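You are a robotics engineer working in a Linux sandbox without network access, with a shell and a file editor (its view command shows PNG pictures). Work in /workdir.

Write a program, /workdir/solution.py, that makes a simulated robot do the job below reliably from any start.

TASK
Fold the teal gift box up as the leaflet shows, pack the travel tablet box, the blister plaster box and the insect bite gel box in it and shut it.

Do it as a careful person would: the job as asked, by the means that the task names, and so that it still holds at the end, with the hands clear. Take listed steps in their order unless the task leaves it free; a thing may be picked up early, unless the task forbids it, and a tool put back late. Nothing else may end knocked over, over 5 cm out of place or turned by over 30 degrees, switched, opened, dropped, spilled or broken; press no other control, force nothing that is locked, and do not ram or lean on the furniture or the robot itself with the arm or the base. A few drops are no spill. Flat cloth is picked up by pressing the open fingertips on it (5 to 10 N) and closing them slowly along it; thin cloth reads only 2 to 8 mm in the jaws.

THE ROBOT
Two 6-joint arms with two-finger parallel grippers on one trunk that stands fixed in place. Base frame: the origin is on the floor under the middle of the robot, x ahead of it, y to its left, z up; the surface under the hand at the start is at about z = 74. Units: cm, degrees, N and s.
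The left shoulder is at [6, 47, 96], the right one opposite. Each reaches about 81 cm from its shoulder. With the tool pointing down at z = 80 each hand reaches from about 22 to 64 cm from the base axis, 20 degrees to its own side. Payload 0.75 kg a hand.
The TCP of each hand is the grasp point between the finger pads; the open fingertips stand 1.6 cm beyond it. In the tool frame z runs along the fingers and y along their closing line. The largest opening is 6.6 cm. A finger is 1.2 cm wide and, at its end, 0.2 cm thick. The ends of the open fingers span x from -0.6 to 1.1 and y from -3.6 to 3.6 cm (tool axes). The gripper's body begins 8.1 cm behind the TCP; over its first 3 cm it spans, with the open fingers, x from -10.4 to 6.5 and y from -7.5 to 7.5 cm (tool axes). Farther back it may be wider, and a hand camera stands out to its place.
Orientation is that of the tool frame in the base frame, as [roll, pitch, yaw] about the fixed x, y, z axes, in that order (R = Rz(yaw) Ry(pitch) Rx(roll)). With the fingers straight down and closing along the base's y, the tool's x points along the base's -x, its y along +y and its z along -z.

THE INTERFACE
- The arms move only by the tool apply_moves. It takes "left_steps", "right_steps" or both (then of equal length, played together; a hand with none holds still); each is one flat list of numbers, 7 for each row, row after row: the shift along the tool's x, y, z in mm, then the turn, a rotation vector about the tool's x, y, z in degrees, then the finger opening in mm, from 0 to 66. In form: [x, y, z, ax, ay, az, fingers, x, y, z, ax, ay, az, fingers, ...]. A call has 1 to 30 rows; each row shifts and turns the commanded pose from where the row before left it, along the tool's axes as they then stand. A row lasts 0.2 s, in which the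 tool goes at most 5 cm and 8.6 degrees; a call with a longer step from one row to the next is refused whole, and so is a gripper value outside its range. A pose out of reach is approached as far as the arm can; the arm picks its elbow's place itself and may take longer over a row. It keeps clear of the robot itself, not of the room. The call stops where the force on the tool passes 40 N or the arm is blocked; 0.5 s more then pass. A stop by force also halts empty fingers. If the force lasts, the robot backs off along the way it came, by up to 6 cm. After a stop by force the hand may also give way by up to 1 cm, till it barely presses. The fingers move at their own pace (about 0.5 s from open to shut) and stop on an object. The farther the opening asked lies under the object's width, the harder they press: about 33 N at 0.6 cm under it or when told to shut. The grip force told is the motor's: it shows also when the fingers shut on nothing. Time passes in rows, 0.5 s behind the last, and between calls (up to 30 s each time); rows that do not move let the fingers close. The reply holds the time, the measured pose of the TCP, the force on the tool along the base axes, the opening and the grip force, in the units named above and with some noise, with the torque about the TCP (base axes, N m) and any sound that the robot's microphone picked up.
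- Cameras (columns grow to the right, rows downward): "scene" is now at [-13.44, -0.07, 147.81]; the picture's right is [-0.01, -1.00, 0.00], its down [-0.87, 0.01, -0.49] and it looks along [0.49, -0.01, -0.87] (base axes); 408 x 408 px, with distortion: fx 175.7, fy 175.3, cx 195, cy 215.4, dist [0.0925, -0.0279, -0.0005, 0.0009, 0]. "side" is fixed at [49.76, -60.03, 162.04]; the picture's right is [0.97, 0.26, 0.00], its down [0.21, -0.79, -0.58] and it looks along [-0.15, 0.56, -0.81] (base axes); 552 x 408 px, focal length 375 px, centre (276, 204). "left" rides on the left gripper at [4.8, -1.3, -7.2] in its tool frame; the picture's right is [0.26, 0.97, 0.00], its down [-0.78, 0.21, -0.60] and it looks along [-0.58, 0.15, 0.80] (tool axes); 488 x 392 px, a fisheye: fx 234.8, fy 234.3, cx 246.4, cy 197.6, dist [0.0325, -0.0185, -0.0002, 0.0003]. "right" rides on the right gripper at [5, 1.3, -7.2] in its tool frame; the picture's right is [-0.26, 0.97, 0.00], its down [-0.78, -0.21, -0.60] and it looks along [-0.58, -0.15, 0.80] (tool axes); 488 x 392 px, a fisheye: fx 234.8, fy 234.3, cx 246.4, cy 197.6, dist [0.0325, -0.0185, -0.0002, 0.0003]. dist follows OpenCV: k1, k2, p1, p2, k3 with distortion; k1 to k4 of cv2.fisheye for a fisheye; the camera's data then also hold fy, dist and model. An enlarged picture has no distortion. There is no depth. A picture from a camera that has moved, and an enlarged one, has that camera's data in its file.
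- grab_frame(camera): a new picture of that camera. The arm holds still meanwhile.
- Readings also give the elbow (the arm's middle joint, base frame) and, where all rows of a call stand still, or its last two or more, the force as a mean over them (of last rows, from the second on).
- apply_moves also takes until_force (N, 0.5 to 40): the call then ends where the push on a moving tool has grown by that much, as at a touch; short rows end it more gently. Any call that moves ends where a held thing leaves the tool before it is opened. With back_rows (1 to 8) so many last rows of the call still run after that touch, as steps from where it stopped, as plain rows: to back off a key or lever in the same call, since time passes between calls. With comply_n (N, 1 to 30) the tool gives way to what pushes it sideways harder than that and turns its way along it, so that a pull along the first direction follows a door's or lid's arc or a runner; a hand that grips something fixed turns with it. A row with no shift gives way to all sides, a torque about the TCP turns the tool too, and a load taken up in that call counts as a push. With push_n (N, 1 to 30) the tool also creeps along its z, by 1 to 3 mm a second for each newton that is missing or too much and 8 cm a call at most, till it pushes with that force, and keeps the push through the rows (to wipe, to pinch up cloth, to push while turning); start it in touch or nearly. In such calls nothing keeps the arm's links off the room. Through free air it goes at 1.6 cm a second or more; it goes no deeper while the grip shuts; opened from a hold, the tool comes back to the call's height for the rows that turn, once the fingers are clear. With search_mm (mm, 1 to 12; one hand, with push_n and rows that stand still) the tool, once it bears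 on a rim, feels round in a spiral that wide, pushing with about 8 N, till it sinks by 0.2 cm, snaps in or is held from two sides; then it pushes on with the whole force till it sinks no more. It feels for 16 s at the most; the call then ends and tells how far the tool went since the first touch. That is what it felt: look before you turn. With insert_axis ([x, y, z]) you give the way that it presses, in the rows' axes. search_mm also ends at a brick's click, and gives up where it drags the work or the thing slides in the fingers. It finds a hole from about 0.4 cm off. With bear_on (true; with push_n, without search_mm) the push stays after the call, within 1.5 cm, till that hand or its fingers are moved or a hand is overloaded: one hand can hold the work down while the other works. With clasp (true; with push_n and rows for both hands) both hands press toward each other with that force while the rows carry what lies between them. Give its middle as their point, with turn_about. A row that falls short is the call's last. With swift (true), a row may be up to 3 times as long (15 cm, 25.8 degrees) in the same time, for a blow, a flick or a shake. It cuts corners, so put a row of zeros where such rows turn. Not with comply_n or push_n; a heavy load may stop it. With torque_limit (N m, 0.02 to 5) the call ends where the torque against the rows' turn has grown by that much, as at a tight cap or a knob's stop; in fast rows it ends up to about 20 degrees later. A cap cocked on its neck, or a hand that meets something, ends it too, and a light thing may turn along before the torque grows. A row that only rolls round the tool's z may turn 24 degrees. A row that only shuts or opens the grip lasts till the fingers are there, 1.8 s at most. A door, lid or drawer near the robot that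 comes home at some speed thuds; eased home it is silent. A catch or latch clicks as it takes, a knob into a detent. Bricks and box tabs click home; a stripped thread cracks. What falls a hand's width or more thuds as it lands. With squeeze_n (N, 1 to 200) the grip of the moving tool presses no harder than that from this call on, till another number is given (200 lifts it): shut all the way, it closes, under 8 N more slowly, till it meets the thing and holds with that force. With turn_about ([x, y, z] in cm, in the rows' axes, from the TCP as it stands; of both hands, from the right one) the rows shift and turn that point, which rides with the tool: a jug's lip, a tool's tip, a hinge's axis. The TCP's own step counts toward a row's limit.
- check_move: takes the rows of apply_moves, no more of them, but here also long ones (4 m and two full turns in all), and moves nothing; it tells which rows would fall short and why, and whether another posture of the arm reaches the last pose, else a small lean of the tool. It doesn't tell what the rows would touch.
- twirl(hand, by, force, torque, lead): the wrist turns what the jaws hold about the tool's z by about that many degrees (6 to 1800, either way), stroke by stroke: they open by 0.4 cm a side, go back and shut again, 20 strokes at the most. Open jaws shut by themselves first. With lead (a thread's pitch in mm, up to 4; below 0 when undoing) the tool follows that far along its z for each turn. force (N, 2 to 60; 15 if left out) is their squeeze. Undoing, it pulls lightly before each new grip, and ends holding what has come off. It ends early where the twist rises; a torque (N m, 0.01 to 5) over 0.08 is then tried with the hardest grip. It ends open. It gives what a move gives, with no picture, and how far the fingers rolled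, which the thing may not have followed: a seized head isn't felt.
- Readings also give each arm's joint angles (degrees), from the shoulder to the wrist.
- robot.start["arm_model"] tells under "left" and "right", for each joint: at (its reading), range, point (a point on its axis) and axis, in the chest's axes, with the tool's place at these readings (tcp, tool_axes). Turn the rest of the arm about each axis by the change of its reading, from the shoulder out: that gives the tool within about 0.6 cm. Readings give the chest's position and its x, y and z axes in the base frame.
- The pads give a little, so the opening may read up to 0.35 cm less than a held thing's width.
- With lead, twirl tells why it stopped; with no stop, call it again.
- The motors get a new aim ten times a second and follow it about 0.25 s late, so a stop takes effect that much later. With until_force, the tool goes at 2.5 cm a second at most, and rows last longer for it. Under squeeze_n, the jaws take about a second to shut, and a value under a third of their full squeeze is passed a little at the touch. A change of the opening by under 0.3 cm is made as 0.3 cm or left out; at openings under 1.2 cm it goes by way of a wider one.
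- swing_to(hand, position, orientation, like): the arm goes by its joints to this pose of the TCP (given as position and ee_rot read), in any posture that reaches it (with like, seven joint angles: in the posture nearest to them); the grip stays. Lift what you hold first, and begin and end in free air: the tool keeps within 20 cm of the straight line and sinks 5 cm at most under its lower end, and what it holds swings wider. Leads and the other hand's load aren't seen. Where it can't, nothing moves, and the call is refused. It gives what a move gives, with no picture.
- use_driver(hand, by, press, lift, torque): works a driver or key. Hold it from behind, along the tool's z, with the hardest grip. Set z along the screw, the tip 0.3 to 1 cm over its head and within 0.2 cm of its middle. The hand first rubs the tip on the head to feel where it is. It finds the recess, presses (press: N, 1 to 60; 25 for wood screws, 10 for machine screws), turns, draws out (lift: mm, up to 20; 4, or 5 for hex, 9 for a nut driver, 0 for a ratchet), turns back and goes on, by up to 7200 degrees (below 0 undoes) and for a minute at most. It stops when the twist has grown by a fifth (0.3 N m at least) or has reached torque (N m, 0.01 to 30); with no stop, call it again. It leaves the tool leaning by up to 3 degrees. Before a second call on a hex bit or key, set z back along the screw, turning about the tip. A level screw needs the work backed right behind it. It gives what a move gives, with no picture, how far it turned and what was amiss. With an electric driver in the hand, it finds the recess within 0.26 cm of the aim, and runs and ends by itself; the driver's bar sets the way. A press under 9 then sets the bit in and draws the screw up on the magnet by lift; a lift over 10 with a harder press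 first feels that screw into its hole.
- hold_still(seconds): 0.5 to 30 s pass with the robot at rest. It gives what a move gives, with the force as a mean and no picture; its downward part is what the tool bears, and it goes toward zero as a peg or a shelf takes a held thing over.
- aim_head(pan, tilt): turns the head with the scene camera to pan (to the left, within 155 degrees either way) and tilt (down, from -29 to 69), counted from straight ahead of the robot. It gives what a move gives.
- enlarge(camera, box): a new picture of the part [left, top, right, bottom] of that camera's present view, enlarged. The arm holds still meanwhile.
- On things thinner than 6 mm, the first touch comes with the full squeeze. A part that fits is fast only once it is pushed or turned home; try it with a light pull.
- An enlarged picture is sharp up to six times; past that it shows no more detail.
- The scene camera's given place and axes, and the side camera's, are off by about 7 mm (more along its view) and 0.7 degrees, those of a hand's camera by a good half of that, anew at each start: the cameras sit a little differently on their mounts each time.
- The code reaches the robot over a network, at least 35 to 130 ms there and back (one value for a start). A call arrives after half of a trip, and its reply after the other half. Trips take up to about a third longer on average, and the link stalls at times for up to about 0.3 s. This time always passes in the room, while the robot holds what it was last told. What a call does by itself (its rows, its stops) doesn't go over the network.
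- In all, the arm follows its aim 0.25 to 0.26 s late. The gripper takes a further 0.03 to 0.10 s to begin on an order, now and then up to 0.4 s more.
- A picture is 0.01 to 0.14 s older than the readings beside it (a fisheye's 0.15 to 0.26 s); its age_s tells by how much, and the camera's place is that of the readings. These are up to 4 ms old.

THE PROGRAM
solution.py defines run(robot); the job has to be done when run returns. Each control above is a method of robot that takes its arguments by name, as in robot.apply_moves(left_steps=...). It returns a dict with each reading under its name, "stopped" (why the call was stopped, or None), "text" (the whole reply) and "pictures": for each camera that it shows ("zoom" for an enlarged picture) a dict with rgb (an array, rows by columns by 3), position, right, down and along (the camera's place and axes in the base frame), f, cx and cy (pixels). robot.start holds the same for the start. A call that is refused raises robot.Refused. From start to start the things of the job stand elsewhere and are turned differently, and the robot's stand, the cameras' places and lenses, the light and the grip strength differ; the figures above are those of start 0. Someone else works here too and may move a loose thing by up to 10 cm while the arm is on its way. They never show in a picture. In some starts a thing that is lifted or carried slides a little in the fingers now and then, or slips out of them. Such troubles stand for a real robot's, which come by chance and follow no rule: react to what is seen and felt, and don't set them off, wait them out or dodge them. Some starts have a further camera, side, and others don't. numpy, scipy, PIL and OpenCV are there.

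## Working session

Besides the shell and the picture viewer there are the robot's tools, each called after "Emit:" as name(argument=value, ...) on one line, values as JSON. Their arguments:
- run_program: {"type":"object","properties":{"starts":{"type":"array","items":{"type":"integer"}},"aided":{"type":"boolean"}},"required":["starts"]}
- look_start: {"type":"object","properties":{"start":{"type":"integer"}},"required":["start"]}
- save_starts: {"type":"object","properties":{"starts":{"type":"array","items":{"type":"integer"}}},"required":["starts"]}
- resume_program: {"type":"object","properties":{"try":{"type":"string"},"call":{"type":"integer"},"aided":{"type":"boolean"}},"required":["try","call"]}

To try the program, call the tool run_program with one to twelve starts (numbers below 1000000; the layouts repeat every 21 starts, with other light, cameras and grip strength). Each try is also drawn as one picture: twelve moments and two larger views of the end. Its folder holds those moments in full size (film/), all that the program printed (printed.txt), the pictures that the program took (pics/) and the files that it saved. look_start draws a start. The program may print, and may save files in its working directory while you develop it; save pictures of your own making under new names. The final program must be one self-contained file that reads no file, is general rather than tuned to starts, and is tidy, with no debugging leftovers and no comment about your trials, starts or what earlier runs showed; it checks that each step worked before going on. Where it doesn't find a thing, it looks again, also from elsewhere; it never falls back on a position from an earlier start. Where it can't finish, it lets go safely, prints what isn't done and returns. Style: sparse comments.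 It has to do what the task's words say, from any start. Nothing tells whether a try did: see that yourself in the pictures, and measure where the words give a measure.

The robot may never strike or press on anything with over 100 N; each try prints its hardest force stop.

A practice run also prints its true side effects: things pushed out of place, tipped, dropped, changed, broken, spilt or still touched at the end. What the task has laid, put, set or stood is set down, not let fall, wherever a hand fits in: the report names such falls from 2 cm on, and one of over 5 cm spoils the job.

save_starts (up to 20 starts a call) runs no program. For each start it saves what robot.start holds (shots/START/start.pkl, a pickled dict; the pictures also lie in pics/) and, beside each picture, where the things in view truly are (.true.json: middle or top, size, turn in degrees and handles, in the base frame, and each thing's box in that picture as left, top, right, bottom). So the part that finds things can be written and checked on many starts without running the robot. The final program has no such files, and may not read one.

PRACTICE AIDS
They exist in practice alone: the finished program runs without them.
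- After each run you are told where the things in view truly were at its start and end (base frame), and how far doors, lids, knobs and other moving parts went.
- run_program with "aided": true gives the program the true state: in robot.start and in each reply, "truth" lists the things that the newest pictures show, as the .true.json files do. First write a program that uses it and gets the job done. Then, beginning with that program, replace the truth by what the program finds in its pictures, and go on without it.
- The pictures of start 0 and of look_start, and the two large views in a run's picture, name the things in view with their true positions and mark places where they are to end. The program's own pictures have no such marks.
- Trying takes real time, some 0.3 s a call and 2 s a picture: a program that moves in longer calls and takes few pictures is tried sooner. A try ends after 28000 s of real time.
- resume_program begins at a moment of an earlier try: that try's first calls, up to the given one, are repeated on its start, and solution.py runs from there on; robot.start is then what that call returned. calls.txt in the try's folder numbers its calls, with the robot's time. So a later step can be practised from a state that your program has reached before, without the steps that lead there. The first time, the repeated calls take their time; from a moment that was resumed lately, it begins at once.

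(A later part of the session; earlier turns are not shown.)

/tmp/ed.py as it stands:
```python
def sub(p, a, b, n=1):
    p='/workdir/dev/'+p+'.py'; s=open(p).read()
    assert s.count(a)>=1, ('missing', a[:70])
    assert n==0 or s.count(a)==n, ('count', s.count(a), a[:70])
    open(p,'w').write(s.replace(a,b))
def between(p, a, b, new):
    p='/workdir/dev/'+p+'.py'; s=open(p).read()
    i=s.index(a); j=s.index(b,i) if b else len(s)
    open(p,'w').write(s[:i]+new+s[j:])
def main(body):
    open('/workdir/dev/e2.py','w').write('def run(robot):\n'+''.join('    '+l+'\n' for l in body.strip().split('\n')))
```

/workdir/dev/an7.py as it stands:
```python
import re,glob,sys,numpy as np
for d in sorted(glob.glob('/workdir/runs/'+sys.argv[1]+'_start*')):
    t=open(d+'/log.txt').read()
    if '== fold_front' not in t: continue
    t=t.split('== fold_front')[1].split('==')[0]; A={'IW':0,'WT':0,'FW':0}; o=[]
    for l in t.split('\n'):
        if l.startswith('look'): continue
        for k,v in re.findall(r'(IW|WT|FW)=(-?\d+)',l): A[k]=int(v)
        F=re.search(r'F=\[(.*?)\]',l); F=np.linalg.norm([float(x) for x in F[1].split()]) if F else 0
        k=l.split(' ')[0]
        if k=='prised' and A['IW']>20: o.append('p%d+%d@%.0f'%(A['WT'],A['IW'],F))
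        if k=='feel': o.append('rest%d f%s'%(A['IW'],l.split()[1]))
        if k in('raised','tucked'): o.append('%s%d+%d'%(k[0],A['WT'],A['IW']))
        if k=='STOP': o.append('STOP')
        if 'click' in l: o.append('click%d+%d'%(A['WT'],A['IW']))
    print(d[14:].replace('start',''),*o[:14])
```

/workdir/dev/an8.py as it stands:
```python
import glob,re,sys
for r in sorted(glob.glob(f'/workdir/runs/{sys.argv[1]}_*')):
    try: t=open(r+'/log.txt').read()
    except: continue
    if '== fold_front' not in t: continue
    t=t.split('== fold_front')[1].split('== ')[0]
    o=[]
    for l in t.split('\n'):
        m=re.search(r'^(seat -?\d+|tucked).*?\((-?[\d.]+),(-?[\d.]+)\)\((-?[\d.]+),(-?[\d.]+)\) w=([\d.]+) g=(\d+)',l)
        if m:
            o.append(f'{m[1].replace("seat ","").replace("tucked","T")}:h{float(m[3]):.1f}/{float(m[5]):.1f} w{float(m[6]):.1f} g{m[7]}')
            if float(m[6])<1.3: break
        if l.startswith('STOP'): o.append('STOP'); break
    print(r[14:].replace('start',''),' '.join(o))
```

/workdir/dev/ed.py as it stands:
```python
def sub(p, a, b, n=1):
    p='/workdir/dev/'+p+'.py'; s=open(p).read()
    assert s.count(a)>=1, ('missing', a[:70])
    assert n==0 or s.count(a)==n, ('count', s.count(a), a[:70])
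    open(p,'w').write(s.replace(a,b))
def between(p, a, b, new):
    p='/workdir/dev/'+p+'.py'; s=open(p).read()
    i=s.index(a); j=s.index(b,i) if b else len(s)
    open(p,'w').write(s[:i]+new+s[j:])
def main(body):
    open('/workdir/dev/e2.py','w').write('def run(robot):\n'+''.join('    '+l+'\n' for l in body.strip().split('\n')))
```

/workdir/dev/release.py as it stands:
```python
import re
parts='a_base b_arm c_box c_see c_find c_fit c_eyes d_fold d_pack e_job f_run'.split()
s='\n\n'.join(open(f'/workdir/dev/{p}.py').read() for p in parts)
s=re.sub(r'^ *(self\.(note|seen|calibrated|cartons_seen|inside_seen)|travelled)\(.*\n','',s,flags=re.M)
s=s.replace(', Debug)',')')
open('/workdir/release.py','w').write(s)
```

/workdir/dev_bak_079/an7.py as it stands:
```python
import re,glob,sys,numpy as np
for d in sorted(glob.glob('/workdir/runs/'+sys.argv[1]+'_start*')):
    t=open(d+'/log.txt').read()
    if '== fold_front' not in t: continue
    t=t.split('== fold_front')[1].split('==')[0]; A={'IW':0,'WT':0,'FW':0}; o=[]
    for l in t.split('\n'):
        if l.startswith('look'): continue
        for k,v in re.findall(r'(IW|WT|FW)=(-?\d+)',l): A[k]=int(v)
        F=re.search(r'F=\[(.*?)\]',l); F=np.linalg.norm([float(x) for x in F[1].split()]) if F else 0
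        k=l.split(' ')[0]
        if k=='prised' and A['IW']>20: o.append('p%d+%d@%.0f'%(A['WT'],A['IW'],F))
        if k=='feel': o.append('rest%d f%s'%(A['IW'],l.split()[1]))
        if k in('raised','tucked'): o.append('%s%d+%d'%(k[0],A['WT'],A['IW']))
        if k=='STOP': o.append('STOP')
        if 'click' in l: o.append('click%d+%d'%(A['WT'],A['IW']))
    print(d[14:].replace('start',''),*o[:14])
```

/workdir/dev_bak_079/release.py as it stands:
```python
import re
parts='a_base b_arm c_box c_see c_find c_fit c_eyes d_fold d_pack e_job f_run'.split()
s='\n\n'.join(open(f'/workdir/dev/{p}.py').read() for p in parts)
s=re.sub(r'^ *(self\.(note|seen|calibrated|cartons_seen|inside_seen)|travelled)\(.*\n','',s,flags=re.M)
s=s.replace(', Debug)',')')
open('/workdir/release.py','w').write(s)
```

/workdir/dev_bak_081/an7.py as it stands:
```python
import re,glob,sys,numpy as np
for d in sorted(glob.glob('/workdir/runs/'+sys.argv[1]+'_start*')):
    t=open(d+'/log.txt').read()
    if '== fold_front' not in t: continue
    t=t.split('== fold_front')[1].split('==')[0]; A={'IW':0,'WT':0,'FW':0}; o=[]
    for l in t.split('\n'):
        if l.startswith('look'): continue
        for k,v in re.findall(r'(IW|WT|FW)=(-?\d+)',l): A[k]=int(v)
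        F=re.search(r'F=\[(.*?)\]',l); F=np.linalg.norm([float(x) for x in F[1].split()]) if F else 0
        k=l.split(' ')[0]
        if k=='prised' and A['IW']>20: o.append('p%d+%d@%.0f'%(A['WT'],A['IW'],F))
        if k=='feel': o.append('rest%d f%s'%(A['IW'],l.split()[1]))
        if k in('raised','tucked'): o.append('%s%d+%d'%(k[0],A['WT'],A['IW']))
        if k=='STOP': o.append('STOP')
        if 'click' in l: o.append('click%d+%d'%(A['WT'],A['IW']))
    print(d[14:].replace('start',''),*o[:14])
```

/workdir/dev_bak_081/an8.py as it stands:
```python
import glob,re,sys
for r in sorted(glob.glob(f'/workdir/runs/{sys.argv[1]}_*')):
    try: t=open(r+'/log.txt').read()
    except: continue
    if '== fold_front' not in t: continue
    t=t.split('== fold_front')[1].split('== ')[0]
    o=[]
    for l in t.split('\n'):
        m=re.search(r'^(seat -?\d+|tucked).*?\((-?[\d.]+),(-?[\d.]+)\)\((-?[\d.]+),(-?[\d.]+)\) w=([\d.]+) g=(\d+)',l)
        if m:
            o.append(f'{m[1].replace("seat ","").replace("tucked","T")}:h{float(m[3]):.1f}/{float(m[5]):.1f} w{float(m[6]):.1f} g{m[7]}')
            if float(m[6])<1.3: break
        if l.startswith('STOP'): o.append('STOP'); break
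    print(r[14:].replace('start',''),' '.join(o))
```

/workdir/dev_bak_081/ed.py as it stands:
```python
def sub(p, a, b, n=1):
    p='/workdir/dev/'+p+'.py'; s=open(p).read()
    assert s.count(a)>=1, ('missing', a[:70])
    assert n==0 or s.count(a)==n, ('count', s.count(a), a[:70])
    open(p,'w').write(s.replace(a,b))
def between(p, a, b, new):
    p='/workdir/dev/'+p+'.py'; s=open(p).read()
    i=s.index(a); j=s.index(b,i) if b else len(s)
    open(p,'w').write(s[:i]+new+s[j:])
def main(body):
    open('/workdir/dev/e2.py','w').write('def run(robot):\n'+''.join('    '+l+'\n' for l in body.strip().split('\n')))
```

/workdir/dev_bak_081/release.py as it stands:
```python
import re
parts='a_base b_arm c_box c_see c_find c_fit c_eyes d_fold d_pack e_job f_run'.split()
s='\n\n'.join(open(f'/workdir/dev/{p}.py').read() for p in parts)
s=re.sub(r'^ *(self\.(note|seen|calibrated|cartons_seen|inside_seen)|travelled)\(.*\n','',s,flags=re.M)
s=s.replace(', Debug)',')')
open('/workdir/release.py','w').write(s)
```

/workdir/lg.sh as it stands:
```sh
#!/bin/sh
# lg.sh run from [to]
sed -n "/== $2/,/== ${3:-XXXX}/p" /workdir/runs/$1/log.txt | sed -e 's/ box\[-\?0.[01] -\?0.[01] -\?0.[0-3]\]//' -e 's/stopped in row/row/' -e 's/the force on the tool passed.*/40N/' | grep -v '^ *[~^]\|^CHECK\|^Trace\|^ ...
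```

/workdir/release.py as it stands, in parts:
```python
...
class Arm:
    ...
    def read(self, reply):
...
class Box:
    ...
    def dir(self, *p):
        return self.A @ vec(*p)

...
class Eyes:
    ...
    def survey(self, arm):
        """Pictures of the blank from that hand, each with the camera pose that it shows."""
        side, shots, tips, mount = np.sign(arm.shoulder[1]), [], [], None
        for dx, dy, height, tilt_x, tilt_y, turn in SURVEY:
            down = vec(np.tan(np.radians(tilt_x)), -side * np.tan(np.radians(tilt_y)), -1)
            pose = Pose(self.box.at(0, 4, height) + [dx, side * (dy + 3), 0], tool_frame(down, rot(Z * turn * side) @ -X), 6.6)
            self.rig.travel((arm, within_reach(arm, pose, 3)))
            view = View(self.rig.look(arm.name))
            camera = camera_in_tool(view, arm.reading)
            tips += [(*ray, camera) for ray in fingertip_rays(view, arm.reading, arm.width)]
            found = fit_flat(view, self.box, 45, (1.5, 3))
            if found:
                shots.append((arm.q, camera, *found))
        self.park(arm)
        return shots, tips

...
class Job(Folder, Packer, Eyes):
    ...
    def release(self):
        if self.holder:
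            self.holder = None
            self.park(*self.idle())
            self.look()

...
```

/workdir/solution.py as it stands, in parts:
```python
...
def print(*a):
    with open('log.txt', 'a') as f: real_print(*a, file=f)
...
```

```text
truly, parts that move: teal gift box lid turns from 90 (shut) to 0 (open) degrees: -0 at the start, -9.7 to 92.7 on the way, 92.7 at the end; teal gift box right lid wing turns from 90 (shut) to 0 (open) degrees: 0 at the start, 0 to 172 on the way, 94 at the end; teal gift box back wall turns from 90 (shut) to 0 (open) degrees: -0 at the start, -0 to 90.6 on the way, 87.4 at the end; teal gift box inner wall turns from 90 (shut) to 0 (open) degrees: 0 at the start, -0.1 to 111.1 on the way, 88.5 at the end; teal gift box right back ear turns from 90 (shut) to 0 (open) degrees: 0 at the start, -70.3 to 170.3 on the way, 89.4 at the end; teal gift box wall top turns from 90 (shut) to 0 (open) degrees: -0 at the start, -0.1 to 97.2 on the way, 90.7 at the end; teal gift box right front ear turns from 90 (shut) to 0 (open) degrees: -0 at the start, -70.3 to 162.5 on the way, 89.6 at the end; teal gift box lid flap turns from 90 (shut) to 0 (open) degrees: 0 at the start, -23.9 to 104.3 on the way, 86.9 at the end
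{'FW': 90, 'WT': 88, 'IW': 92, 'BW': 88, 'LID': 96, 'FL': 62, 's-': 90, 'e--': 90, 'e-+': 90, 'w-': 97, 's+': 90, 'e+-': 90, 'e++': 90, 'w+': 97} calls 555

start 1046: the program ran to its end; ended at 1132 s after 566 calls; force stops 0; side effects: none; picture: runs/081_start1046/film.png
truly, at the start (base frame, cm): teal gift box middle [48.2, -14.9, 74.1], turned 10.0 degrees; travel tablet box middle [39.7, 25.9, 74.9], turned 83.0 degrees; teal gift box inside top [48.2, -14.7, 74.3], turned 10.0 degrees; blister plaster box middle [50.1, 24.6, 74.8], turned 20.0 degrees; insect bite gel box middle [57.8, -40.2, 75.0], turned 109.0 degrees; teal gift box left lid wing middle [34.9, 3.1, 74.1], turned to 0.0 degrees (shut 90.0, open 0.0); teal gift box lid flap middle [43.3, 13.4, 74.1], turned to 0.0 degrees (shut 90.0, open 0.0); teal gift box left side middle [37.3, -16.7, 74.1], turned to 0.0 degrees (shut 90.0, open 0.0); teal gift box lid middle [44.8, 4.5, 74.1], turned to 0.0 degrees (shut 90.0, open 0.0); teal gift box left back ear middle [35.6, -6.9, 74.1], turned to 0.0 degrees (shut 90.0, open 0.0); teal gift box left front ear middle [39.1, -26.8, 74.1], turned to -0.0 degrees (shut 90.0, open 0.0); teal gift box back wall middle [46.5, -4.9, 74.1], turned to -0.0 degrees (shut 90.0, open 0.0); teal gift box right lid wing middle [54.7, 6.5, 74.1], turned to 0.0 degrees (shut 90.0, open 0.0); teal gift box front wall middle [49.9, -24.8, 74.1], turned to -0.0 degrees (shut 90.0, open 0.0); teal gift box wall top middle [50.4, -27.5, 74.1], turned to -0.0 degrees (shut 90.0, open 0.0); teal gift box right back ear middle [57.4, -3.1, 74.1], turned to 0.0 degrees (shut 90.0, open 0.0)
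truly, at the end (base frame, cm): teal gift box middle [41.7, -3.6, 74.1], turned 4.0 degrees; travel tablet box middle [36.9, -3.3, 75.2], turned 93.0 degrees; teal gift box inside top [41.7, -3.5, 74.3], turned 4.0 degrees; blister plaster box middle [46.4, -3.1, 75.1], turned -85.0 degrees; insect bite gel box middle [41.5, -3.5, 75.3], turned -85.0 degrees; face cream pot middle [42.7, 76.7, 110.9], turned -81.0 degrees; teal gift box wall top middle [42.3, -11.0, 79.0], turned to 90.2 degrees (shut 90.0, open 0.0); teal gift box left front ear middle [36.5, -11.4, 76.6], turned to 89.6 degrees (shut 90.0, open 0.0); teal gift box front wall middle [42.3, -11.3, 76.6], turned to 89.4 degrees (shut 90.0, open 0.0); teal gift box inner wall middle [42.3, -10.6, 76.6], turned to 88.9 degrees (shut 90.0, open 0.0); teal gift box lid flap middle [42.2, -10.1, 77.0], turned to 86.9 degrees (shut 90.0, open 0.0); teal gift box right front ear middle [48.0, -10.5, 76.5], turned to 89.6 degrees (shut 90.0, open 0.0); teal gift box back wall middle [41.1, 4.1, 76.6], turned to 87.4 degrees (shut 90.0, open 0.0); teal gift box left side middle [33.1, -4.3, 76.6], turned to 89.3 degrees (shut 90.0, open 0.0); teal gift box left lid wing middle [33.7, -3.8, 77.1], turned to 96.2 degrees (shut 90.0, open 0.0); teal gift box left back ear middle [35.2, 3.2, 76.6], turned to 89.4 degrees (shut 90.0, open 0.0)
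truly, parts that move: teal gift box left lid wing turns from 90 (shut) to 0 (open) degrees: 0 at the start, 0 to 172 on the way, 96.2 at the end; teal gift box lid flap turns from 90 (shut) to 0 (open) degrees: 0 at the start, -21.3 to 103.5 on the way, 86.9 at the end; teal gift box left side turns from 90 (shut) to 0 (open) degrees: 0 at the start, 0 to 147.6 on the way, 89.3 at the end; teal gift box lid turns from 90 (shut) to 0 (open) degrees: 0 at the start, -12.4 to 92.8 on the way, 92.7 at the end; teal gift box left back ear turns from 90 (shut) to 0 (open) degrees: 0 at the start, -30.1 to 166.6 on the way, 89.4 at the end; teal gift box left front ear turns from 90 (shut) to 0 (open) degrees: -0 at the start, -30.2 to 168.5 on the way, 89.6 at the end; teal gift box back wall turns from 90 (shut) to 0 (open) degrees: -0 at the start, -0 to 90.6 on the way, 87.4 at the end; teal gift box right lid wing turns from 90 (shut) to 0 (open) degrees: 0 at the start, -0.2 to 172 on the way, 94 at the end
{'FW': 90, 'WT': 88, 'IW': 92, 'BW': 88, 'LID': 96, 'FL': 54, 's-': 90, 'e--': 90, 'e-+': 90, 'w-': 97, 's+': 90, 'e+-': 90, 'e++': 90, 'w+': 97} calls 566
```

```bash
cd /workdir; cp -r dev dev_bak_081; python3 dev/an8.py 081; python3 dev/an7.py 081; grep Trouble runs/081*/log.txt | cut -c1-200; grep -h -B6 -A8 '^STOP' runs/081_start1038/log.txt | cut -c1-150; for r in runs/081_*; do ./lg.sh $(basename $r) shut | grep -E '^(open)' | cut -c1-130; done
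```

```text
081_1005 T:h1.6/1.6 w2.5 g3 2:h1.1/1.2 w2.3 g26 -4:h1.3/1.2 w1.3 g20 -9:h1.3/1.2 w1.0 g27
081_1015 T:h1.7/1.7 w2.7 g1 2:h1.1/1.2 w1.7 g20 -4:h1.2/1.1 w0.9 g20
081_1029 T:h1.3/1.3 w2.6 g0 2:h1.3/1.4 w2.2 g20 -4:h1.4/1.3 w1.3 g12
081_1031 T:h1.7/1.7 w2.5 g2 2:h1.1/1.1 w1.9 g27 -4:h1.1/1.0 w0.9 g26
081_1035 T:h1.9/1.9 w2.7 g1 2:h1.0/1.1 w2.4 g18 -4:h1.1/1.0 w1.6 g20 -9:h1.2/1.0 w1.2 g13
081_1038 STOP
081_1040 T:h1.3/1.3 w2.4 g3 2:h1.3/1.4 w2.1 g32 -4:h1.4/1.4 w0.8 g30
081_1041 T:h1.9/1.9 w2.5 g2 2:h1.0/1.1 w1.0 g18
081_1046 T:h1.6/1.6 w2.3 g3 2:h1.4/1.4 w2.2 g28 -4:h1.5/1.4 w1.1 g23
081_16 T:h1.4/1.4 w2.5 g3 2:h1.2/1.3 w2.2 g26 -4:h1.3/1.3 w0.9 g22
081_23 T:h1.4/1.4 w2.6 g0 2:h1.0/1.1 w2.0 g22 -4:h1.1/1.0 w0.9 g21
081_25 T:h1.6/1.6 w2.5 g3 2:h1.1/1.2 w2.3 g20 -4:h1.2/1.2 w1.2 g17
081_1005 p11+30@34 p11+38@35 rest13 f0.11 r66+36 t98+54 click80+100
081_1015 p11+29@31 p11+36@35 rest12 f0.30 r76+32 t97+57 click80+101
081_1029 p13+28@39 p13+35@37 rest14 f0.40 r71+35 t97+59 click79+100
081_1031 p12+30@36 p12+36@38 rest12 f0.24 r61+36 t97+57 click80+100
081_1035 p12+29@33 p12+37@36 rest13 f-0.27 r67+37 t98+51 click80+101
081_1038 p10+31@37 STOP rest14 f0.12 r53+37 t97+51 click80+100
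081_1040 p11+30@34 p11+38@36 rest13 f0.35 r66+35 t97+60 click81+100
081_1041 p11+30@37 p11+37@35 rest13 f0.42 r68+34 t97+54 click81+100
081_1046 p11+30@36 p11+36@34 rest12 f0.22 r58+37 t98+59 click80+100
081_16 p12+28@34 p12+36@34 rest12 f0.15 r73+34 t98+58 click80+100
081_23 p11+30@35 p11+38@38 rest13 f0.22 r62+37 t97+59 click80+101
081_25 p13+29@33 p13+36@35 rest12 f0.24 r68+37 t97+57 click80+100
runs/081_start1038/log.txt:Trouble in rolling the front wall into its slots: stopped in row 5 (left hand): the force on the tool passed its limit at 40 N (the readings are from after the stop); the co
runs/081_start16/log.txt:Trouble in packing the travel tablet box: the travel tablet box is not in the jaws
runs/081_start23/log.txt:Trouble in packing the travel tablet box: the travel tablet box is not in the jaws
== fold_front
held     RS=73 rfe=86 F=[ 2  2 19] e=[ 0.04  0.28 -0.02]
close     (-1.33,0.16)(4.53,-0.02) w=5.72 g=5 F=[-10  11  10]
prised   IW=8 WT=4 (-0.44,0.21)(4.40,0.94) w=4.75 g=12 F=[-12  19  14]
prised   IW=13 WT=7 (-0.30,0.28)(4.20,1.68) w=4.57 g=10 F=[-16  23  17]
prised   IW=31 WT=10 (-0.30,0.33)(3.36,3.18) w=4.5 g=8 F=[-18  28  15]
STOP stopped in row 5 (left hand): the force on the tool passed its limit at 40 N (the readings are from after the stop); the commanded pose is now th
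Trouble in rolling the front wall into its slots: stopped in row 5 (left hand): the force on the tool passed its limit at 40 N (the readings are from 
look19 WT=5/-0 IW=12 
held     FW=1 F=[-4 -5 27] e=[ 0.    0.33 -0.07]
nudge    LS=92 (-4.40,2.49)(0.31,3.13) w=4.61 g=3 F=[ 23 -17  -8]
nudge    RS=92 (-4.60,2.91)(0.06,3.56) w=4.57 g=2 F=[-16  13   4]
feel 0.12 FW=-0 IW=14 RS=91
raised   FW=90 IW=37 RS=90 WT=53 lfe=90 rfe=90 (-2.39,5.37)(0.28,3.29) w=3.24 g=2 F=[-9  8 12]
tuck     FW=87 IW=32 WT=87 rfe=89 (-2.70,4.09)(0.19,2.61) w=3.1 g=4 F=[-6  5  7]
open     BW=87 FL=91 LID=86 rbe=90 box[0.3 -0.5 1.3] (-3.85,6.37)(-0.47,5.20) w=3.44 g=1 F=[-9  8  4]
open     FL=91 LID=87 (-4.04,6.40)(-0.63,5.23) w=3.46 g=1 F=[-9  8  3]
open     BW=87 FL=91 LID=86 rw=95 box[-0.2 -0.5 1.0] (-3.82,6.48)(-0.38,5.29) w=3.5 g=0 F=[-10  10   3]
open     BW=87 FL=91 LID=87 lbe=90 rbe=89 box[-0.2 -0.2 1.9] (-3.90,6.25)(-0.53,5.08) w=3.43 g=1 F=[-9 10  3]
open     BW=87 FL=91 LID=86 rbe=90 box[-0.1 -0.6 1.0] (-4.02,6.55)(-0.60,5.37) w=3.48 g=0 F=[-9  9  4]
open     FL=91 LID=87 rbe=89 box[-0.1 -0.5 2.3] (-3.95,6.32)(-0.58,5.16) w=3.42 g=1 F=[-11  10   3]
open     BW=87 FL=91 LID=86 rbe=89 box[-0.0 -0.3 -0.0] (-4.03,6.44)(-0.66,5.25) w=3.43 g=0 F=[-9  9  3]
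open     FL=91 LID=86 lbe=89 rbe=89 box[0.0 -0.3 -0.8] (-4.10,6.35)(-0.72,5.20) w=3.43 g=1 F=[-10  11   3]
open     BW=87 FL=91 LID=86 box[-0.2 -0.5 -0.6] (-3.88,6.41)(-0.54,5.25) w=3.4 g=1 F=[-8 -8  4]
open     BW=87 FL=91 LID=87 lbe=89 (-4.03,6.38)(-0.59,5.18) w=3.5 g=1 F=[-8  9  3]
open     FL=91 LID=86 lbe=89 box[-0.0 -0.4 0.4] (-3.96,6.46)(-0.57,5.27) w=3.45 g=0 F=[-9  9  2]
open     BW=87 FL=91 LID=86 lbe=89 lw=94 box[0.1 -0.6 1.3] (-3.86,6.45)(-0.47,5.25) w=3.46 g=0 F=[-12   9   4]
```

```bash
cd /workdir && python3 dev/release.py && python3 -c 'import release' && wc release.py && cat dev/a_base.py dev/c_see.py dev/c_find.py dev/c_fit.py
```

```text
 1885 11089 90392 release.py
"""Folds the teal gift box, packs the three cartons and shuts it.  Units: cm, degrees, N."""
import re

import cv2
import numpy as np
from scipy.ndimage import map_coordinates
from scipy.optimize import least_squares, minimize
from scipy.spatial.transform import Rotation

TABLE = 74.0
CARD = 0.3
X, Y, Z = np.eye(3)


class Failed(Exception):
    pass


class Stopped(Failed):
    pass


def vec(*values):
    return np.array(values, float)


def unit(v):
    v = np.asarray(v, float)
    return v / np.linalg.norm(v, axis=-1, keepdims=True)


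def sin(a):
    return np.sin(np.radians(a))


def cos(a):
    return np.cos(np.radians(a))


def atan2(y, x):
    return np.degrees(np.arctan2(y, x))


def wrap(a):
    return (a + 180) % 360 - 180


def rot(v):
    return cv2.Rodrigues(np.radians(np.asarray(v, float)))[0]


def rotvec(R):
    return Rotation.from_matrix(R).as_rotvec(degrees=True)


def tool_frame(z, x):
    z = unit(z)
    x = unit(x - z * (z @ x))
    return np.column_stack([x, np.cross(z, x), z])


def polar(radius, angle):
    return vec(radius * cos(angle), radius * sin(angle))
# ---------------------------------------------------------------- cameras

class View:
    """A picture with its camera's pose."""

    def __init__(self, picture):
        self.pic = picture
        self.rgb = picture['rgb'].astype(np.float32)
        u, _, v = np.linalg.svd(np.column_stack([picture['right'], picture['down'], picture['along']]))
        self.p, self.R = np.array(picture['position'], float), u @ v

    def project(self, points, p=None, R=None):
        pic = self.pic
        x, y, z = ((points - (self.p if p is None else p)) @ (self.R if R is None else R)).T
        k = pic.get('dist')
        if pic.get('model') == 'fisheye':
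            r = np.hypot(x, y) + 1e-9
            t = np.minimum(np.arctan2(r, z), 1.45)
            s = t * (1 + t * t * (k[0] + t * t * (k[1] + t * t * (k[2] + t * t * k[3])))) / r
            u, v = x * s, y * s
        else:
            u, v = x / np.maximum(z, 0.1), y / np.maximum(z, 0.1)
            if k is not None:
                r2 = np.minimum(u * u + v * v, 3.0)
                s = 1 + r2 * (k[0] + r2 * (k[1] + r2 * k[4]))
                u, v = (u * s + 2 * k[2] * u * v + k[3] * (r2 + 2 * u * u),
                        v * s + k[2] * (r2 + 2 * v * v) + 2 * k[3] * u * v)
        return np.stack([pic['cx'] - 0.5 + pic['f'] * u, pic['cy'] - 0.5 + pic.get('fy', pic['f']) * v], -1)

    def sample(self, image, points):
        uv = self.project(points.reshape(-1, 3)).astype(np.float32).reshape(points.shape[:-1] + (2,))
        return cv2.remap(image, uv[..., 0], uv[..., 1], cv2.INTER_LINEAR)


RIM = [[(0, -17.65), (4.55, -17.65)], [(4.7, -17.92), (6.5, -17.92)], [(6.65, -17.63), (8.15, -17.63), (8.35, -13.15)],
       [(8.9, -13.15), (12.2, -13.15), (13.22, -11.2), (13.22, -7.3)], [(13.45, -7.3), (13.45, 7.3)],
       [(13.3, 7.3), (13.3, 10.8), (12.25, 12.7), (8.9, 12.7)],
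       [(11.0, 15.1), (12.3, 17.4), (12.3, 24.4), (8.4, 25.9)], [(7.8, 26.9), (6.6, 30.7), (0, 30.7)]]


def flat_rim():
    points, normals = [], []
    for line in RIM:
        for a, b in zip(np.array(line, float), np.array(line[1:], float)):
            length, d = np.linalg.norm(b - a), unit(b - a)
            for t in np.linspace(0.3, length - 0.3, int(length / 0.5)):
                for s in (1, -1):
                    points.append([s * (a[0] + d[0] * t), a[1] + d[1] * t, 0.15])
                    normals.append([s * d[1], -d[0], 0])
    return np.array(points), np.array(normals)


def fit_flat(view, box, reach, spread):
    """The camera pose that lays the blank's rim on its teal edges, and that pose's information matrix."""
    points, normals = flat_rim()
    points, normals, rgb = points @ box.A.T + box.c, normals @ box.A.T, view.rgb
    total = rgb.sum(2) + 1
    teal = cv2.GaussianBlur((rgb[..., 1] - rgb[..., 0]) / 255, (0, 0), 0.7)
    inner = (((rgb[..., 1] - rgb[..., 0]) / total > 0.08) & (total > 100)).astype(np.float32)
    outer = ((rgb[..., 0] >= rgb[..., 1] * 0.93) & (total > 270)).astype(np.float32)
    p, R = view.p.copy(), view.R.copy()
    prior = np.diag(np.repeat(spread, 3) ** -2.0)
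    for span in [s for s in (45, 30, 30, 20, 12, 8, 5, 3, 3) if s <= reach]:
        uv = view.project(points, p, R)
        along = unit(view.project(points + 0.05 * np.cross(Z, normals), p, R) - uv + 1e-9)
        n = view.project(points + 0.05 * normals, p, R) - uv
        n = unit(n - along * (n * along).sum(1)[:, None] + 1e-9)
        s = np.arange(-span - 3, span + 3.01, 0.5)
        line = uv[:, None] + n[:, None] * s[None, :, None]
        T, I, O = (map_coordinates(a, [line[..., 1], line[..., 0]], order=1) for a in (teal, inner, outer))
        drop = T[:, 5:-7] - T[:, 7:-5]
        score = drop * (I[:, :-12] > 0.9) * (O[:, 12:] > 0.9)
        i, k = np.arange(len(uv)), np.clip(score.argmax(1), 1, score.shape[1] - 2)
        a, b, c = drop[i, k - 1], drop[i, k], drop[i, k + 1]
        ok = (score[i, k] > 0.015) & (b >= a) & (b >= c) & (unit(points - p) @ R[:, 2] > 0.2)
        if ok.sum() < 40:
            return None
        seen = (uv + n * (s[6:-6][k] + 0.25 * (a - c) / np.minimum(a - 2 * b + c, -1e-6))[:, None])[ok]
        sigma = max(span / 5, 0.5)
        for _ in range(3):
            def miss(x):
                return ((view.project(points[ok], p + x[:3], rot(x[3:]) @ R) - seen) * n[ok]).sum(1)
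            r = miss(np.zeros(6))
            J = np.array([(miss(0.01 * e) - r) / 0.01 for e in np.eye(6)]).T
            w = 1 / (sigma ** 2 + r ** 2)
            info = J.T @ (J * w[:, None])
            x = -np.linalg.solve(info + prior, J.T @ (w * r) + prior @ np.r_[p - view.p, rotvec(R @ view.R.T)])
            p, R = p + x[:3], rot(x[3:]) @ R
    if np.median(np.abs(r)) > 0.7:
        return None
    return p, R, info


def camera_in_tool(view, reading):
    return reading[1].T @ (view.p - reading[0]), reading[1].T @ view.R


def fingertip_rays(view, reading, width):
    """Camera-frame rays to the outer corner of each fingertip, with that corner's place in the tool frame."""
    p, R = reading
    found = []
    for side in (-1, 1):
        corner = vec(1.03, side * (width / 2 + 0.12), 1.6)
        x, y = np.meshgrid(np.arange(-1.5, 2.8, 0.02), corner[1] + np.arange(-1.5, 1.5, 0.02))
        grey = view.sample(view.rgb.max(2), np.stack([x, y, np.full_like(x, 1.6)], -1) @ R.T + p)
        dark, bright = np.percentile(grey, 8), np.percentile(grey[:, -40:], 5)
        if bright < 1.8 * dark:
            continue
        _, labels, stats, _ = cv2.connectedComponentsWithStats((grey < (dark + bright) / 2).astype(np.uint8))
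        finger = labels == 1 + stats[1:, 4].argmax()
        end = finger & (x > x[finger].max() - 0.05)
        seen = vec(x[finger].max(), y[end].mean(), 1.6)
        if np.linalg.norm(seen - corner) < 1.3:
            found.append((unit(view.R.T @ (R @ seen + p - view.p)), corner))
    return found


ARM_SPREAD = vec(1, 1, 1, 3, 2, 3, 0.4, 0.4, 0.4, 0.3, 0.3, 0.15, 0.15, 0.1, 0.4, 0.4, 0.4, 0.4, 0.4, 0.4)


def calibrate(shots, tips, centre):
    """Fits both arms' errors to camera poses found from the blank; returns the shift and turn that its place needs."""
    floor = np.diag(vec(0.08, 0.08, 0.08, 0.3, 0.3, 0.3) ** 2)
    weights = {arm: [np.linalg.cholesky(np.linalg.inv(4 * np.linalg.inv(info + 1e-3 * np.eye(6)) + floor)).T
                     for *_, info in found] for arm, found in shots.items()}
    spread = np.r_[ARM_SPREAD, ARM_SPREAD, 1.2, 1.2, 0.8]

    def residuals(errors):
        shift, turn, out = vec(*errors[40:42], 0), rot(Z * errors[42]), [errors / spread]
        for arm, x in zip(shots, (errors[:20], errors[20:40])):
            chain, mount = Chain(arm.shoulder, x[:14]), rot(x[17:])
            for weight, (q, (cp, cR), p, R, _) in zip(weights[arm], shots[arm]):
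                tp, tR = chain.pose(q)
                out.append(weight @ np.r_[tp + tR @ (cp + x[14:17]) - centre - shift - turn @ (p - centre),
                                          rotvec(tR @ mount @ cR @ (turn @ R).T)])
            out += [(unit(corner - cp - x[14:17]) - mount @ cR @ ray) / 0.004 for ray, corner, (cp, cR) in tips[arm]]
        return np.concatenate(out)

    errors = least_squares(residuals, np.zeros(43), loss='soft_l1', f_scale=2, x_scale=spread, max_nfev=25).x
    for arm, x in zip(shots, (errors[:20], errors[20:40])):
        arm.true, arm.mount = Chain(arm.shoulder, x[:14]), x[14:]
        arm.aim = arm.pose()
    return vec(*errors[40:42], 0), errors[42]
# ---------------------------------------------------------------- finding things on the table

def grid(xs, ys, z=TABLE):
    x, y = np.meshgrid(xs, ys, indexing='ij')
    return np.stack([x, y, np.full_like(x, z)], -1)


def is_teal(rgb):
    total = rgb.sum(-1) + 1
    return ((rgb[..., 1] - rgb[..., 0]) / total > 0.08) & (total > 90)


def largest(mask):
    count, labels, stats, _ = cv2.connectedComponentsWithStats(mask.astype(np.uint8))
    return labels == 1 + stats[1:, 4].argmax() if count > 1 else mask


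class Table:
    """The table's colour, its near edge and the bare part of its top."""
    STEP = 0.5

    def __init__(self, view):
        self.xs, self.ys = np.arange(15, 85, self.STEP), np.arange(-80, 80, self.STEP)
        points = grid(self.xs, self.ys)
        top = view.sample(view.rgb, points)
        middle = (np.abs(points[..., 0] - 48) < 11) & (np.abs(points[..., 1]) < 45)
        self.colour = np.median(top[middle & ~is_teal(top) & (top.sum(-1) > 0.6 * np.percentile(top[middle].sum(-1), 80))], 0)
        ratio = np.log((top + 3) / (self.colour + 3))
        shade = ratio.mean(-1)
        bare = (np.abs(ratio - shade[..., None]).max(-1) < 0.07) & (shade > -0.22)
        covered = cv2.dilate(is_teal(top).astype(np.uint8), np.ones((3, 3))) & (np.abs(points[..., 1]) < 45)
        self.top = largest(cv2.morphologyEx(bare | covered, cv2.MORPH_OPEN, np.ones((5, 5))))
        columns = self.top[:, np.abs(self.ys) < 40]
        self.edge = float(np.median(self.xs[columns.argmax(0)][columns.any(0)]))
        rows = self.top[(self.xs > self.edge + 3) & (self.xs < self.edge + 15)]
        self.ends = np.median(self.ys[rows.argmax(1)]), np.median(self.ys[::-1][rows[:, ::-1].argmax(1)])

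    def bears(self, point, margin):
        return (point[0] > self.edge + margin) & (point[1] > self.ends[0] + margin) & (point[1] < self.ends[1] - margin)
# ---------------------------------------------------------------- fitting the box to a picture

class Mesh:
    """The blank's faces and short pieces of its cut edges."""

    def __init__(self):
        corners, owner, self.faces, cuts, normals, self.cut_owner = [], [], [], [], [], []
        for i, (_, _, outline, uncut) in enumerate(PANELS.values()):
            line = np.array([(u, v, 0) for u, v in outline], float)
            for z in (-CARD / 2, CARD / 2):
                self.faces.append(slice(len(corners), len(corners) + len(line)))
                corners += list(line + Z * z)
                owner += [i] * len(line)
            for k, (a, b) in enumerate(zip(line, line[1:])):
                out = unit(np.cross(b - a, Z))
                stops = np.linspace(a, b, int(np.linalg.norm(b - a) / 1.6) + 2)
                for p, q in zip(stops, stops[1:]) if k not in uncut else ():
                    cuts.append([p - Z * CARD / 2, q - Z * CARD / 2, q + Z * CARD / 2, p + Z * CARD / 2])
                    normals.append(out * np.sign(out @ (a - line.mean(0))))
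                    self.cut_owner.append(i)
        self.first_cut, self.normals = len(corners), np.array(normals)
        self.points = np.vstack([corners, np.reshape(cuts, (-1, 3))])
        self.owner = np.r_[owner, np.repeat(self.cut_owner, 4)]
        self.bounds = np.array([(np.min(p[2], 0), np.max(p[2], 0)) for p in PANELS.values()])

    def place(self, box):
        R, p = (np.array(a) for a in zip(*box.frames().values()))
        return np.einsum('nij,nj->ni', R[self.owner], self.points) + p[self.owner], R, p

    def visible(self, box, eye):
        """Which pieces of cut edge face the eye with no panel in between."""
        points, R, p = self.place(box)
        middles = points[self.first_cut:].reshape(-1, 4, 3).mean(1)
        facing = (np.einsum('nij,nj->ni', R[self.cut_owner], self.normals) * (eye - middles)).sum(1) > 0
        start = np.einsum('pji,pnj->pni', R, middles - p[:, None])
        way = np.einsum('pji,nj->pni', R, unit(eye - middles))
        gap = -start[..., 2] / (way[..., 2] + 1e-9)
        hit = (start + gap[..., None] * way)[..., :2]
        inside = ((hit > self.bounds[:, None, 0]) & (hit < self.bounds[:, None, 1])).all(-1)
        return facing & ~(inside & (gap > 0.05)).any(0)


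MESH = Mesh()
FAR = 'side', -1
SCANS = ([[{('side', s): a} for a in range(0, 115, 7)] for s in (-1, 1)]
         + [[{'front': a, 'top': b * share, 'inner': b * (1 - share)} for a in range(0, 91, 15)
             for b in range(0, 181, 20) for share in (0.1, 0.45)]]
         + [[{'back': a} for a in range(0, 61, 5)]]
         + [[{'back': a, 'lid': b} for a in range(0, 91, 10) for b in range(0, 91, 10)]]
         + [[{('ear', s, e): a} for a in range(-60, 61, 10)] for s in (-1, 1) for e in (-1, 1)]
         + [[{'flap': a} for a in range(-10, 121, 10)]])


def tealness(rgb):
    return (rgb[..., 1] - rgb[..., 0]) / (rgb.sum(-1) + 30)


class Silhouette:
    """Compares the teal in a picture with a drawing of the box; what the dark arms cover is left out."""

    def __init__(self, view, table):
        self.view = view
        teal = np.clip((tealness(view.rgb) - tealness(table.colour)) / 0.12, 0, 1)
        dark = ((view.rgb.max(2) < 0.47 * table.colour.max()) & (teal < 0.5)).astype(np.uint8)
        dark = cv2.dilate(cv2.morphologyEx(dark, cv2.MORPH_OPEN, np.ones((4, 4))), np.ones((5, 5)))
        self.clear = 1 - dark.astype(np.float32)
        self.teal = teal.astype(np.float32)
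        self.bare = chroma(view.rgb, table.colour)[1] < 0.08

    def draw(self, box, visible=None):
        if visible is None:
            visible = MESH.visible(box, self.view.p)
        uv = np.int32((self.view.project(MESH.place(box)[0]).clip(-2000, 2000) * 2 + 0.5) * 16)
        height, width = self.teal.shape
        image = np.zeros((2 * height, 2 * width), np.uint8)
        for face in MESH.faces:
            cv2.fillPoly(image, [uv[face]], 255, shift=4)
        cv2.fillPoly(image, uv[MESH.first_cut:].reshape(-1, 4, 2)[visible], 40, shift=4)
        return cv2.resize(image, (width, height), interpolation=cv2.INTER_AREA).astype(np.float32) / 255

    def miss(self, box, blur, visible=None):
        error = (self.draw(box, visible) - self.teal) * self.clear
        shrink = max(1, int(blur))
        error = cv2.resize(error, None, fx=1 / shrink, fy=1 / shrink, interpolation=cv2.INTER_AREA)
        return cv2.GaussianBlur(error, (0, 0), blur / shrink).ravel() * shrink

    def cost(self, box, prior, blur=1.0):
        return float(np.sum(self.miss(box, blur) ** 2) + np.sum(self.strain(box, prior) ** 2))

    def strain(self, box, prior):
        return np.array([0.5 * np.sqrt(abs(box.angles[h] - prior.angles[h]) + 1) for h in HINGES])

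    def refine(self, box, prior, free, blurs):
        """Gauss-Newton over the pose and the free creases."""
        def made(x):
            return Box(x[:2], x[2], box.angles | dict(zip(free, x[3:])))

        x, x0 = (vec(*b.c[:2], b.yaw, *[b.angles[h] for h in free]) for b in (box, prior))
        for blur in blurs:
            steps = vec(0.1, 0.1, 0.3, *[1.5] * len(free)) * max(1, blur / 1.5)
            visible = MESH.visible(made(x), self.view.p)
            miss = self.miss(made(x), blur, visible)
            J = np.array([(self.miss(made(x + s), blur, visible) - miss) / s.sum() for s in np.diag(steps)])
            weight = np.r_[0, 0, 0, 0.125 / (np.abs(x - x0)[3:] + 1)]
            H, g = J @ J.T + np.diag(weight), J @ miss + weight * (x - x0)
            move = -np.linalg.solve(H + np.diag(0.02 * np.diag(H) + 0.02 / steps ** 2), g)
            x = min((x + k * move for k in (0, 0.5, 1, 2, 4)), key=lambda y: self.cost(made(y), prior, blur))
        return made(x)

    def fit(self, prior, free):
        """Scans the free creases from the base outward and refines everything together, by turns."""
        box = prior
        for blurs in ((8, 5, 3, 3), (3, 2, 2, 1, 1)):
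            for scan in SCANS:
                if set(scan[0]) <= set(free):
                    box = min([box] + [box.bent(angles) for angles in scan
                                       if FAR not in angles or (angles[FAR] > 42) == (prior.angles[FAR] > 42)],
                              key=lambda b: self.cost(b, prior, 2))
            box = self.refine(box, prior, free, blurs)
        return box

    def fault(self, box):
        """How much teal the drawing misses and how much bare table it covers, as a share of the teal that it covers."""
        drawn = self.draw(box) > 0.5
        near = cv2.dilate(drawn.astype(np.uint8), np.ones((25, 25))) > 0
        wrong = ((self.teal > 0.9) & near & ~drawn) | (self.bare & drawn)
        wrong = cv2.morphologyEx((wrong * self.clear).astype(np.uint8), cv2.MORPH_OPEN, np.ones((3, 3)))
        return (wrong.sum() + 1) / ((self.teal * self.clear)[drawn].sum() + 1)

    def search(self, box, yaws):
        """Where on the table a box of that shape covers the teal best."""
        xs, ys, near = np.arange(-15, 110, 0.5), np.arange(-95, 95, 0.5), np.arange(-38, 38, 0.5)
        points = grid(xs, ys)
        evidence = self.view.sample((2 * self.teal - 1) * self.clear, points) * (points[..., 0] < 80)
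        found = []
        for yaw in yaws:
            shape = self.view.sample(self.draw(box.placed(box.c, yaw)), grid(box.c[0] + near, box.c[1] + near))
            _, score, _, (j, i) = cv2.minMaxLoc(cv2.matchTemplate(evidence, shape, cv2.TM_CCORR))
            found.append((score, xs[i] + 38, ys[j] + 38, yaw))
        _, x, y, yaw = max(found)
        return box.placed((x, y), yaw)


def chroma(rgb, table):
    """Hue, saturation and brightness against the table's colour."""
    ratio = np.log((rgb + 8) / (table + 8))
    a, b = ratio[..., 0] - ratio[..., 1], ratio[..., 2] - ratio[..., 1]
    return atan2(b, a), np.hypot(a, b), ratio.max(-1)


def fit_carton(view, carton, around, reach, table, colour=None):
    """Sets the carton to where its outline covers its own colour and no bare table or card; tells if it is there."""
    step, top = 0.1 if reach < 30 else 0.3, TABLE + carton.size[2]
    points = grid(*(c + np.arange(-reach, reach, step) for c in around[:2]), top)
    rgb = view.sample(view.rgb, points)
    lit = (rgb.max(-1) > 0.5 * np.percentile(rgb.max(-1), 90)) & ~is_teal(rgb)
    if not lit.any():
        return False
    hue, saturation, light = chroma(rgb, np.median(rgb[lit], 0) if colour is None else colour)
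    size, area = int(0.9 / step), carton.size[0] * carton.size[1] / step ** 2
    # Overexposed pixels take their hue from the print and the shaded faces beside them.
    burnt = rgb.max(-1) > 246
    weight = saturation * (lit & ~burnt) * np.clip(-light, 0, 0.3) + 1e-4 * saturation * burnt
    hue = np.where(burnt, atan2(*(cv2.blur(weight * f(hue), (3 * size, 3 * size)) for f in (sin, cos))), hue)
    own = (np.abs(wrap(hue - carton.hue)) < 24) & (saturation > 0.11) & (saturation < 1.5) & (light > -0.55)
    own &= table.bears(np.moveaxis(points, -1, 0), 0.5) & (points[..., 0] < 78) & ~is_teal(rgb)
    strength = cv2.blur(saturation * own * (light > -0.15), (3 * size, 3 * size))
    own &= saturation > 0.55 * strength.max()
    other = ~own & (light > -0.55) & ((saturation < 0.1) | (hue < 0) | ((hue > 155) & (saturation > 0.5)))
    labels = cv2.connectedComponents(cv2.morphologyEx(own.astype(np.uint8), cv2.MORPH_CLOSE, np.ones((size, size))))[1]
    blob = (labels == labels.flat[(strength * own).argmax()]) & (labels > 0)
    face = cv2.morphologyEx((blob & own & (light > -0.2)).astype(np.uint8), cv2.MORPH_OPEN, np.ones((size // 3,) * 2))
    if strength.max() < 0.1 or not 0.25 * area < blob.sum() < 3 * area or not face.any():
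        return False
    evidence = (own & blob).astype(np.float32) - other
    (y, x), sides, turn = cv2.minAreaRect(cv2.findNonZero(face))

    def place(p):
        carton.c, carton.axis = vec(p[0], p[1], TABLE), rot(Z * p[2]) @ X

    def cost(p):
        place(p)
        corners = carton.corners()[:, :2]
        feet = view.p[:2] + (corners - view.p[:2]) * (view.p[2] - top) / (view.p[2] - TABLE)
        outline = np.int32((np.vstack([corners, feet]) - points[0, 0, :2])[:, ::-1] / step * 16)
        mask = cv2.fillConvexPoly(np.zeros(own.shape, np.uint8), cv2.convexHull(outline), 1, shift=4)
        return -evidence[mask > 0].sum()

    start = vec(*(points[0, 0, :2] + step * vec(x, y)), 90 * (sides[0] > sides[1]) - turn)
    place(minimize(cost, start, method='Nelder-Mead', options=dict(
        initial_simplex=start + np.vstack([0 * Z, np.diag([0.7, 0.7, 8])]), xatol=0.03, fatol=1, maxfev=150)).x)
    return True
```

```bash
cd /workdir && cat > dev/lint.py <<'E'
import ast,re,builtins,sys
s=open('/workdir/release.py').read(); t=ast.parse(s)
words=lambda n: len(re.findall(r'\b'+re.escape(n)+r'\b',s))
for n in ast.walk(t):
    if isinstance(n,(ast.FunctionDef,ast.ClassDef)) and words(n.name)<2 and n.name not in('run','__init__'): print('unused def',n.name)
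    if isinstance(n,ast.FunctionDef):
        st={x.id for x in ast.walk(n) if isinstance(x,ast.Name) and isinstance(x.ctx,ast.Store)}|{a.arg for a in n.args.args}
        ld={x.id for x in ast.walk(n) if isinstance(x,ast.Name) and not isinstance(x.ctx,ast.Store)}
        if st-ld-{'_','self'}: print('unused in',n.name,st-ld-{'_','self'})
stored={x.id for x in ast.walk(t) if isinstance(x,ast.Name) and isinstance(x.ctx,ast.Store)}|{x.arg for x in ast.walk(t) if isinstance(x,ast.arg)}|{x.name for x in ast.walk(t) if isinstance(x,(ast.FunctionDef,ast.ClassDef,ast.ExceptHandler))}|{x.asname or x.name for x in ast.walk(t) if isinstance(x,ast.alias)}
loaded={x.id for x in ast.walk(t) if isinstance(x,ast.Name) and isinstance(x.ctx,ast.Load)}
print('undefined',loaded-stored-set(dir(builtins)))
for n in t.body:
    if isinstance(n,ast.Assign):
        for x in ast.walk(n.targets[0]):
            if isinstance(x,ast.Name) and x.id not in loaded: print('unused global',x.id)
sa={x.attr for x in ast.walk(t) if isinstance(x,ast.Attribute) and isinstance(x.ctx,ast.Store)}
la={x.attr for x in ast.walk(t) if isinstance(x,ast.Attribute) and isinstance(x.ctx,ast.Load)}
print('attr never read',sa-la)
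print('self attr undefined',{x.attr for x in ast.walk(t) if isinstance(x,ast.Attribute) and isinstance(x.value,ast.Name) and x.value.id=='self'}-sa-stored)
print('longest',max(map(len,s.split('\n'))))
E
python3 dev/lint.py; grep -n '#' release.py | grep -v -- '-----'; grep -n -i 'truth\|pickle\|open(\|debug\|note(\|print(' release.py; cp release.py solution.py; python3 -c 'import solution'; python3 -c "print([(s,s%21) for s in range(2100,2121)])"
```

```text
unused in survey {'mount'}
undefined set()
attr never read set()
self attr undefined set()
longest 127
779:    # Overexposed pixels take their hue from the print and the shaded faces beside them.
1274:            # This first stroke levers the ears into the inner wall's way; easing off lets them spring back.
1625:                print('Trouble in %s: %s' % (what, trouble))
1652:                print('Trouble in backing off: %s' % trouble)
1881:            print('Gave up at: %s. Not done: %s.' % (trouble, ', '.join(name for name, _ in stages[i:])))
1885:    print('The gift box is folded, packed and shut.')
[(2100, 0), (2101, 1), (2102, 2), (2103, 3), (2104, 4), (2105, 5), (2106, 6), (2107, 7), (2108, 8), (2109, 9), (2110, 10), (2111, 11), (2112, 12), (2113, 13), (2114, 14), (2115, 15), (2116, 16), (2117, 17), (2118, 18), (2119, 19), (2120, 20)]
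```

```bash
cd /workdir/dev && cat > p_tmp.py <<'E'
from ed import *
sub('c_eyes', "side, shots, tips, mount = np.sign(arm.shoulder[1]), [], [], None", "side, shots, tips = np.sign(arm.shoulder[1]), [], []")
E
python3 p_tmp.py && cd .. && python3 dev/release.py && python3 dev/lint.py && cp release.py solution.py && python3 -c 'import solution' && cp release.py release_082.py
```

```text
undefined set()
attr never read set()
self attr undefined set()
longest 127
```

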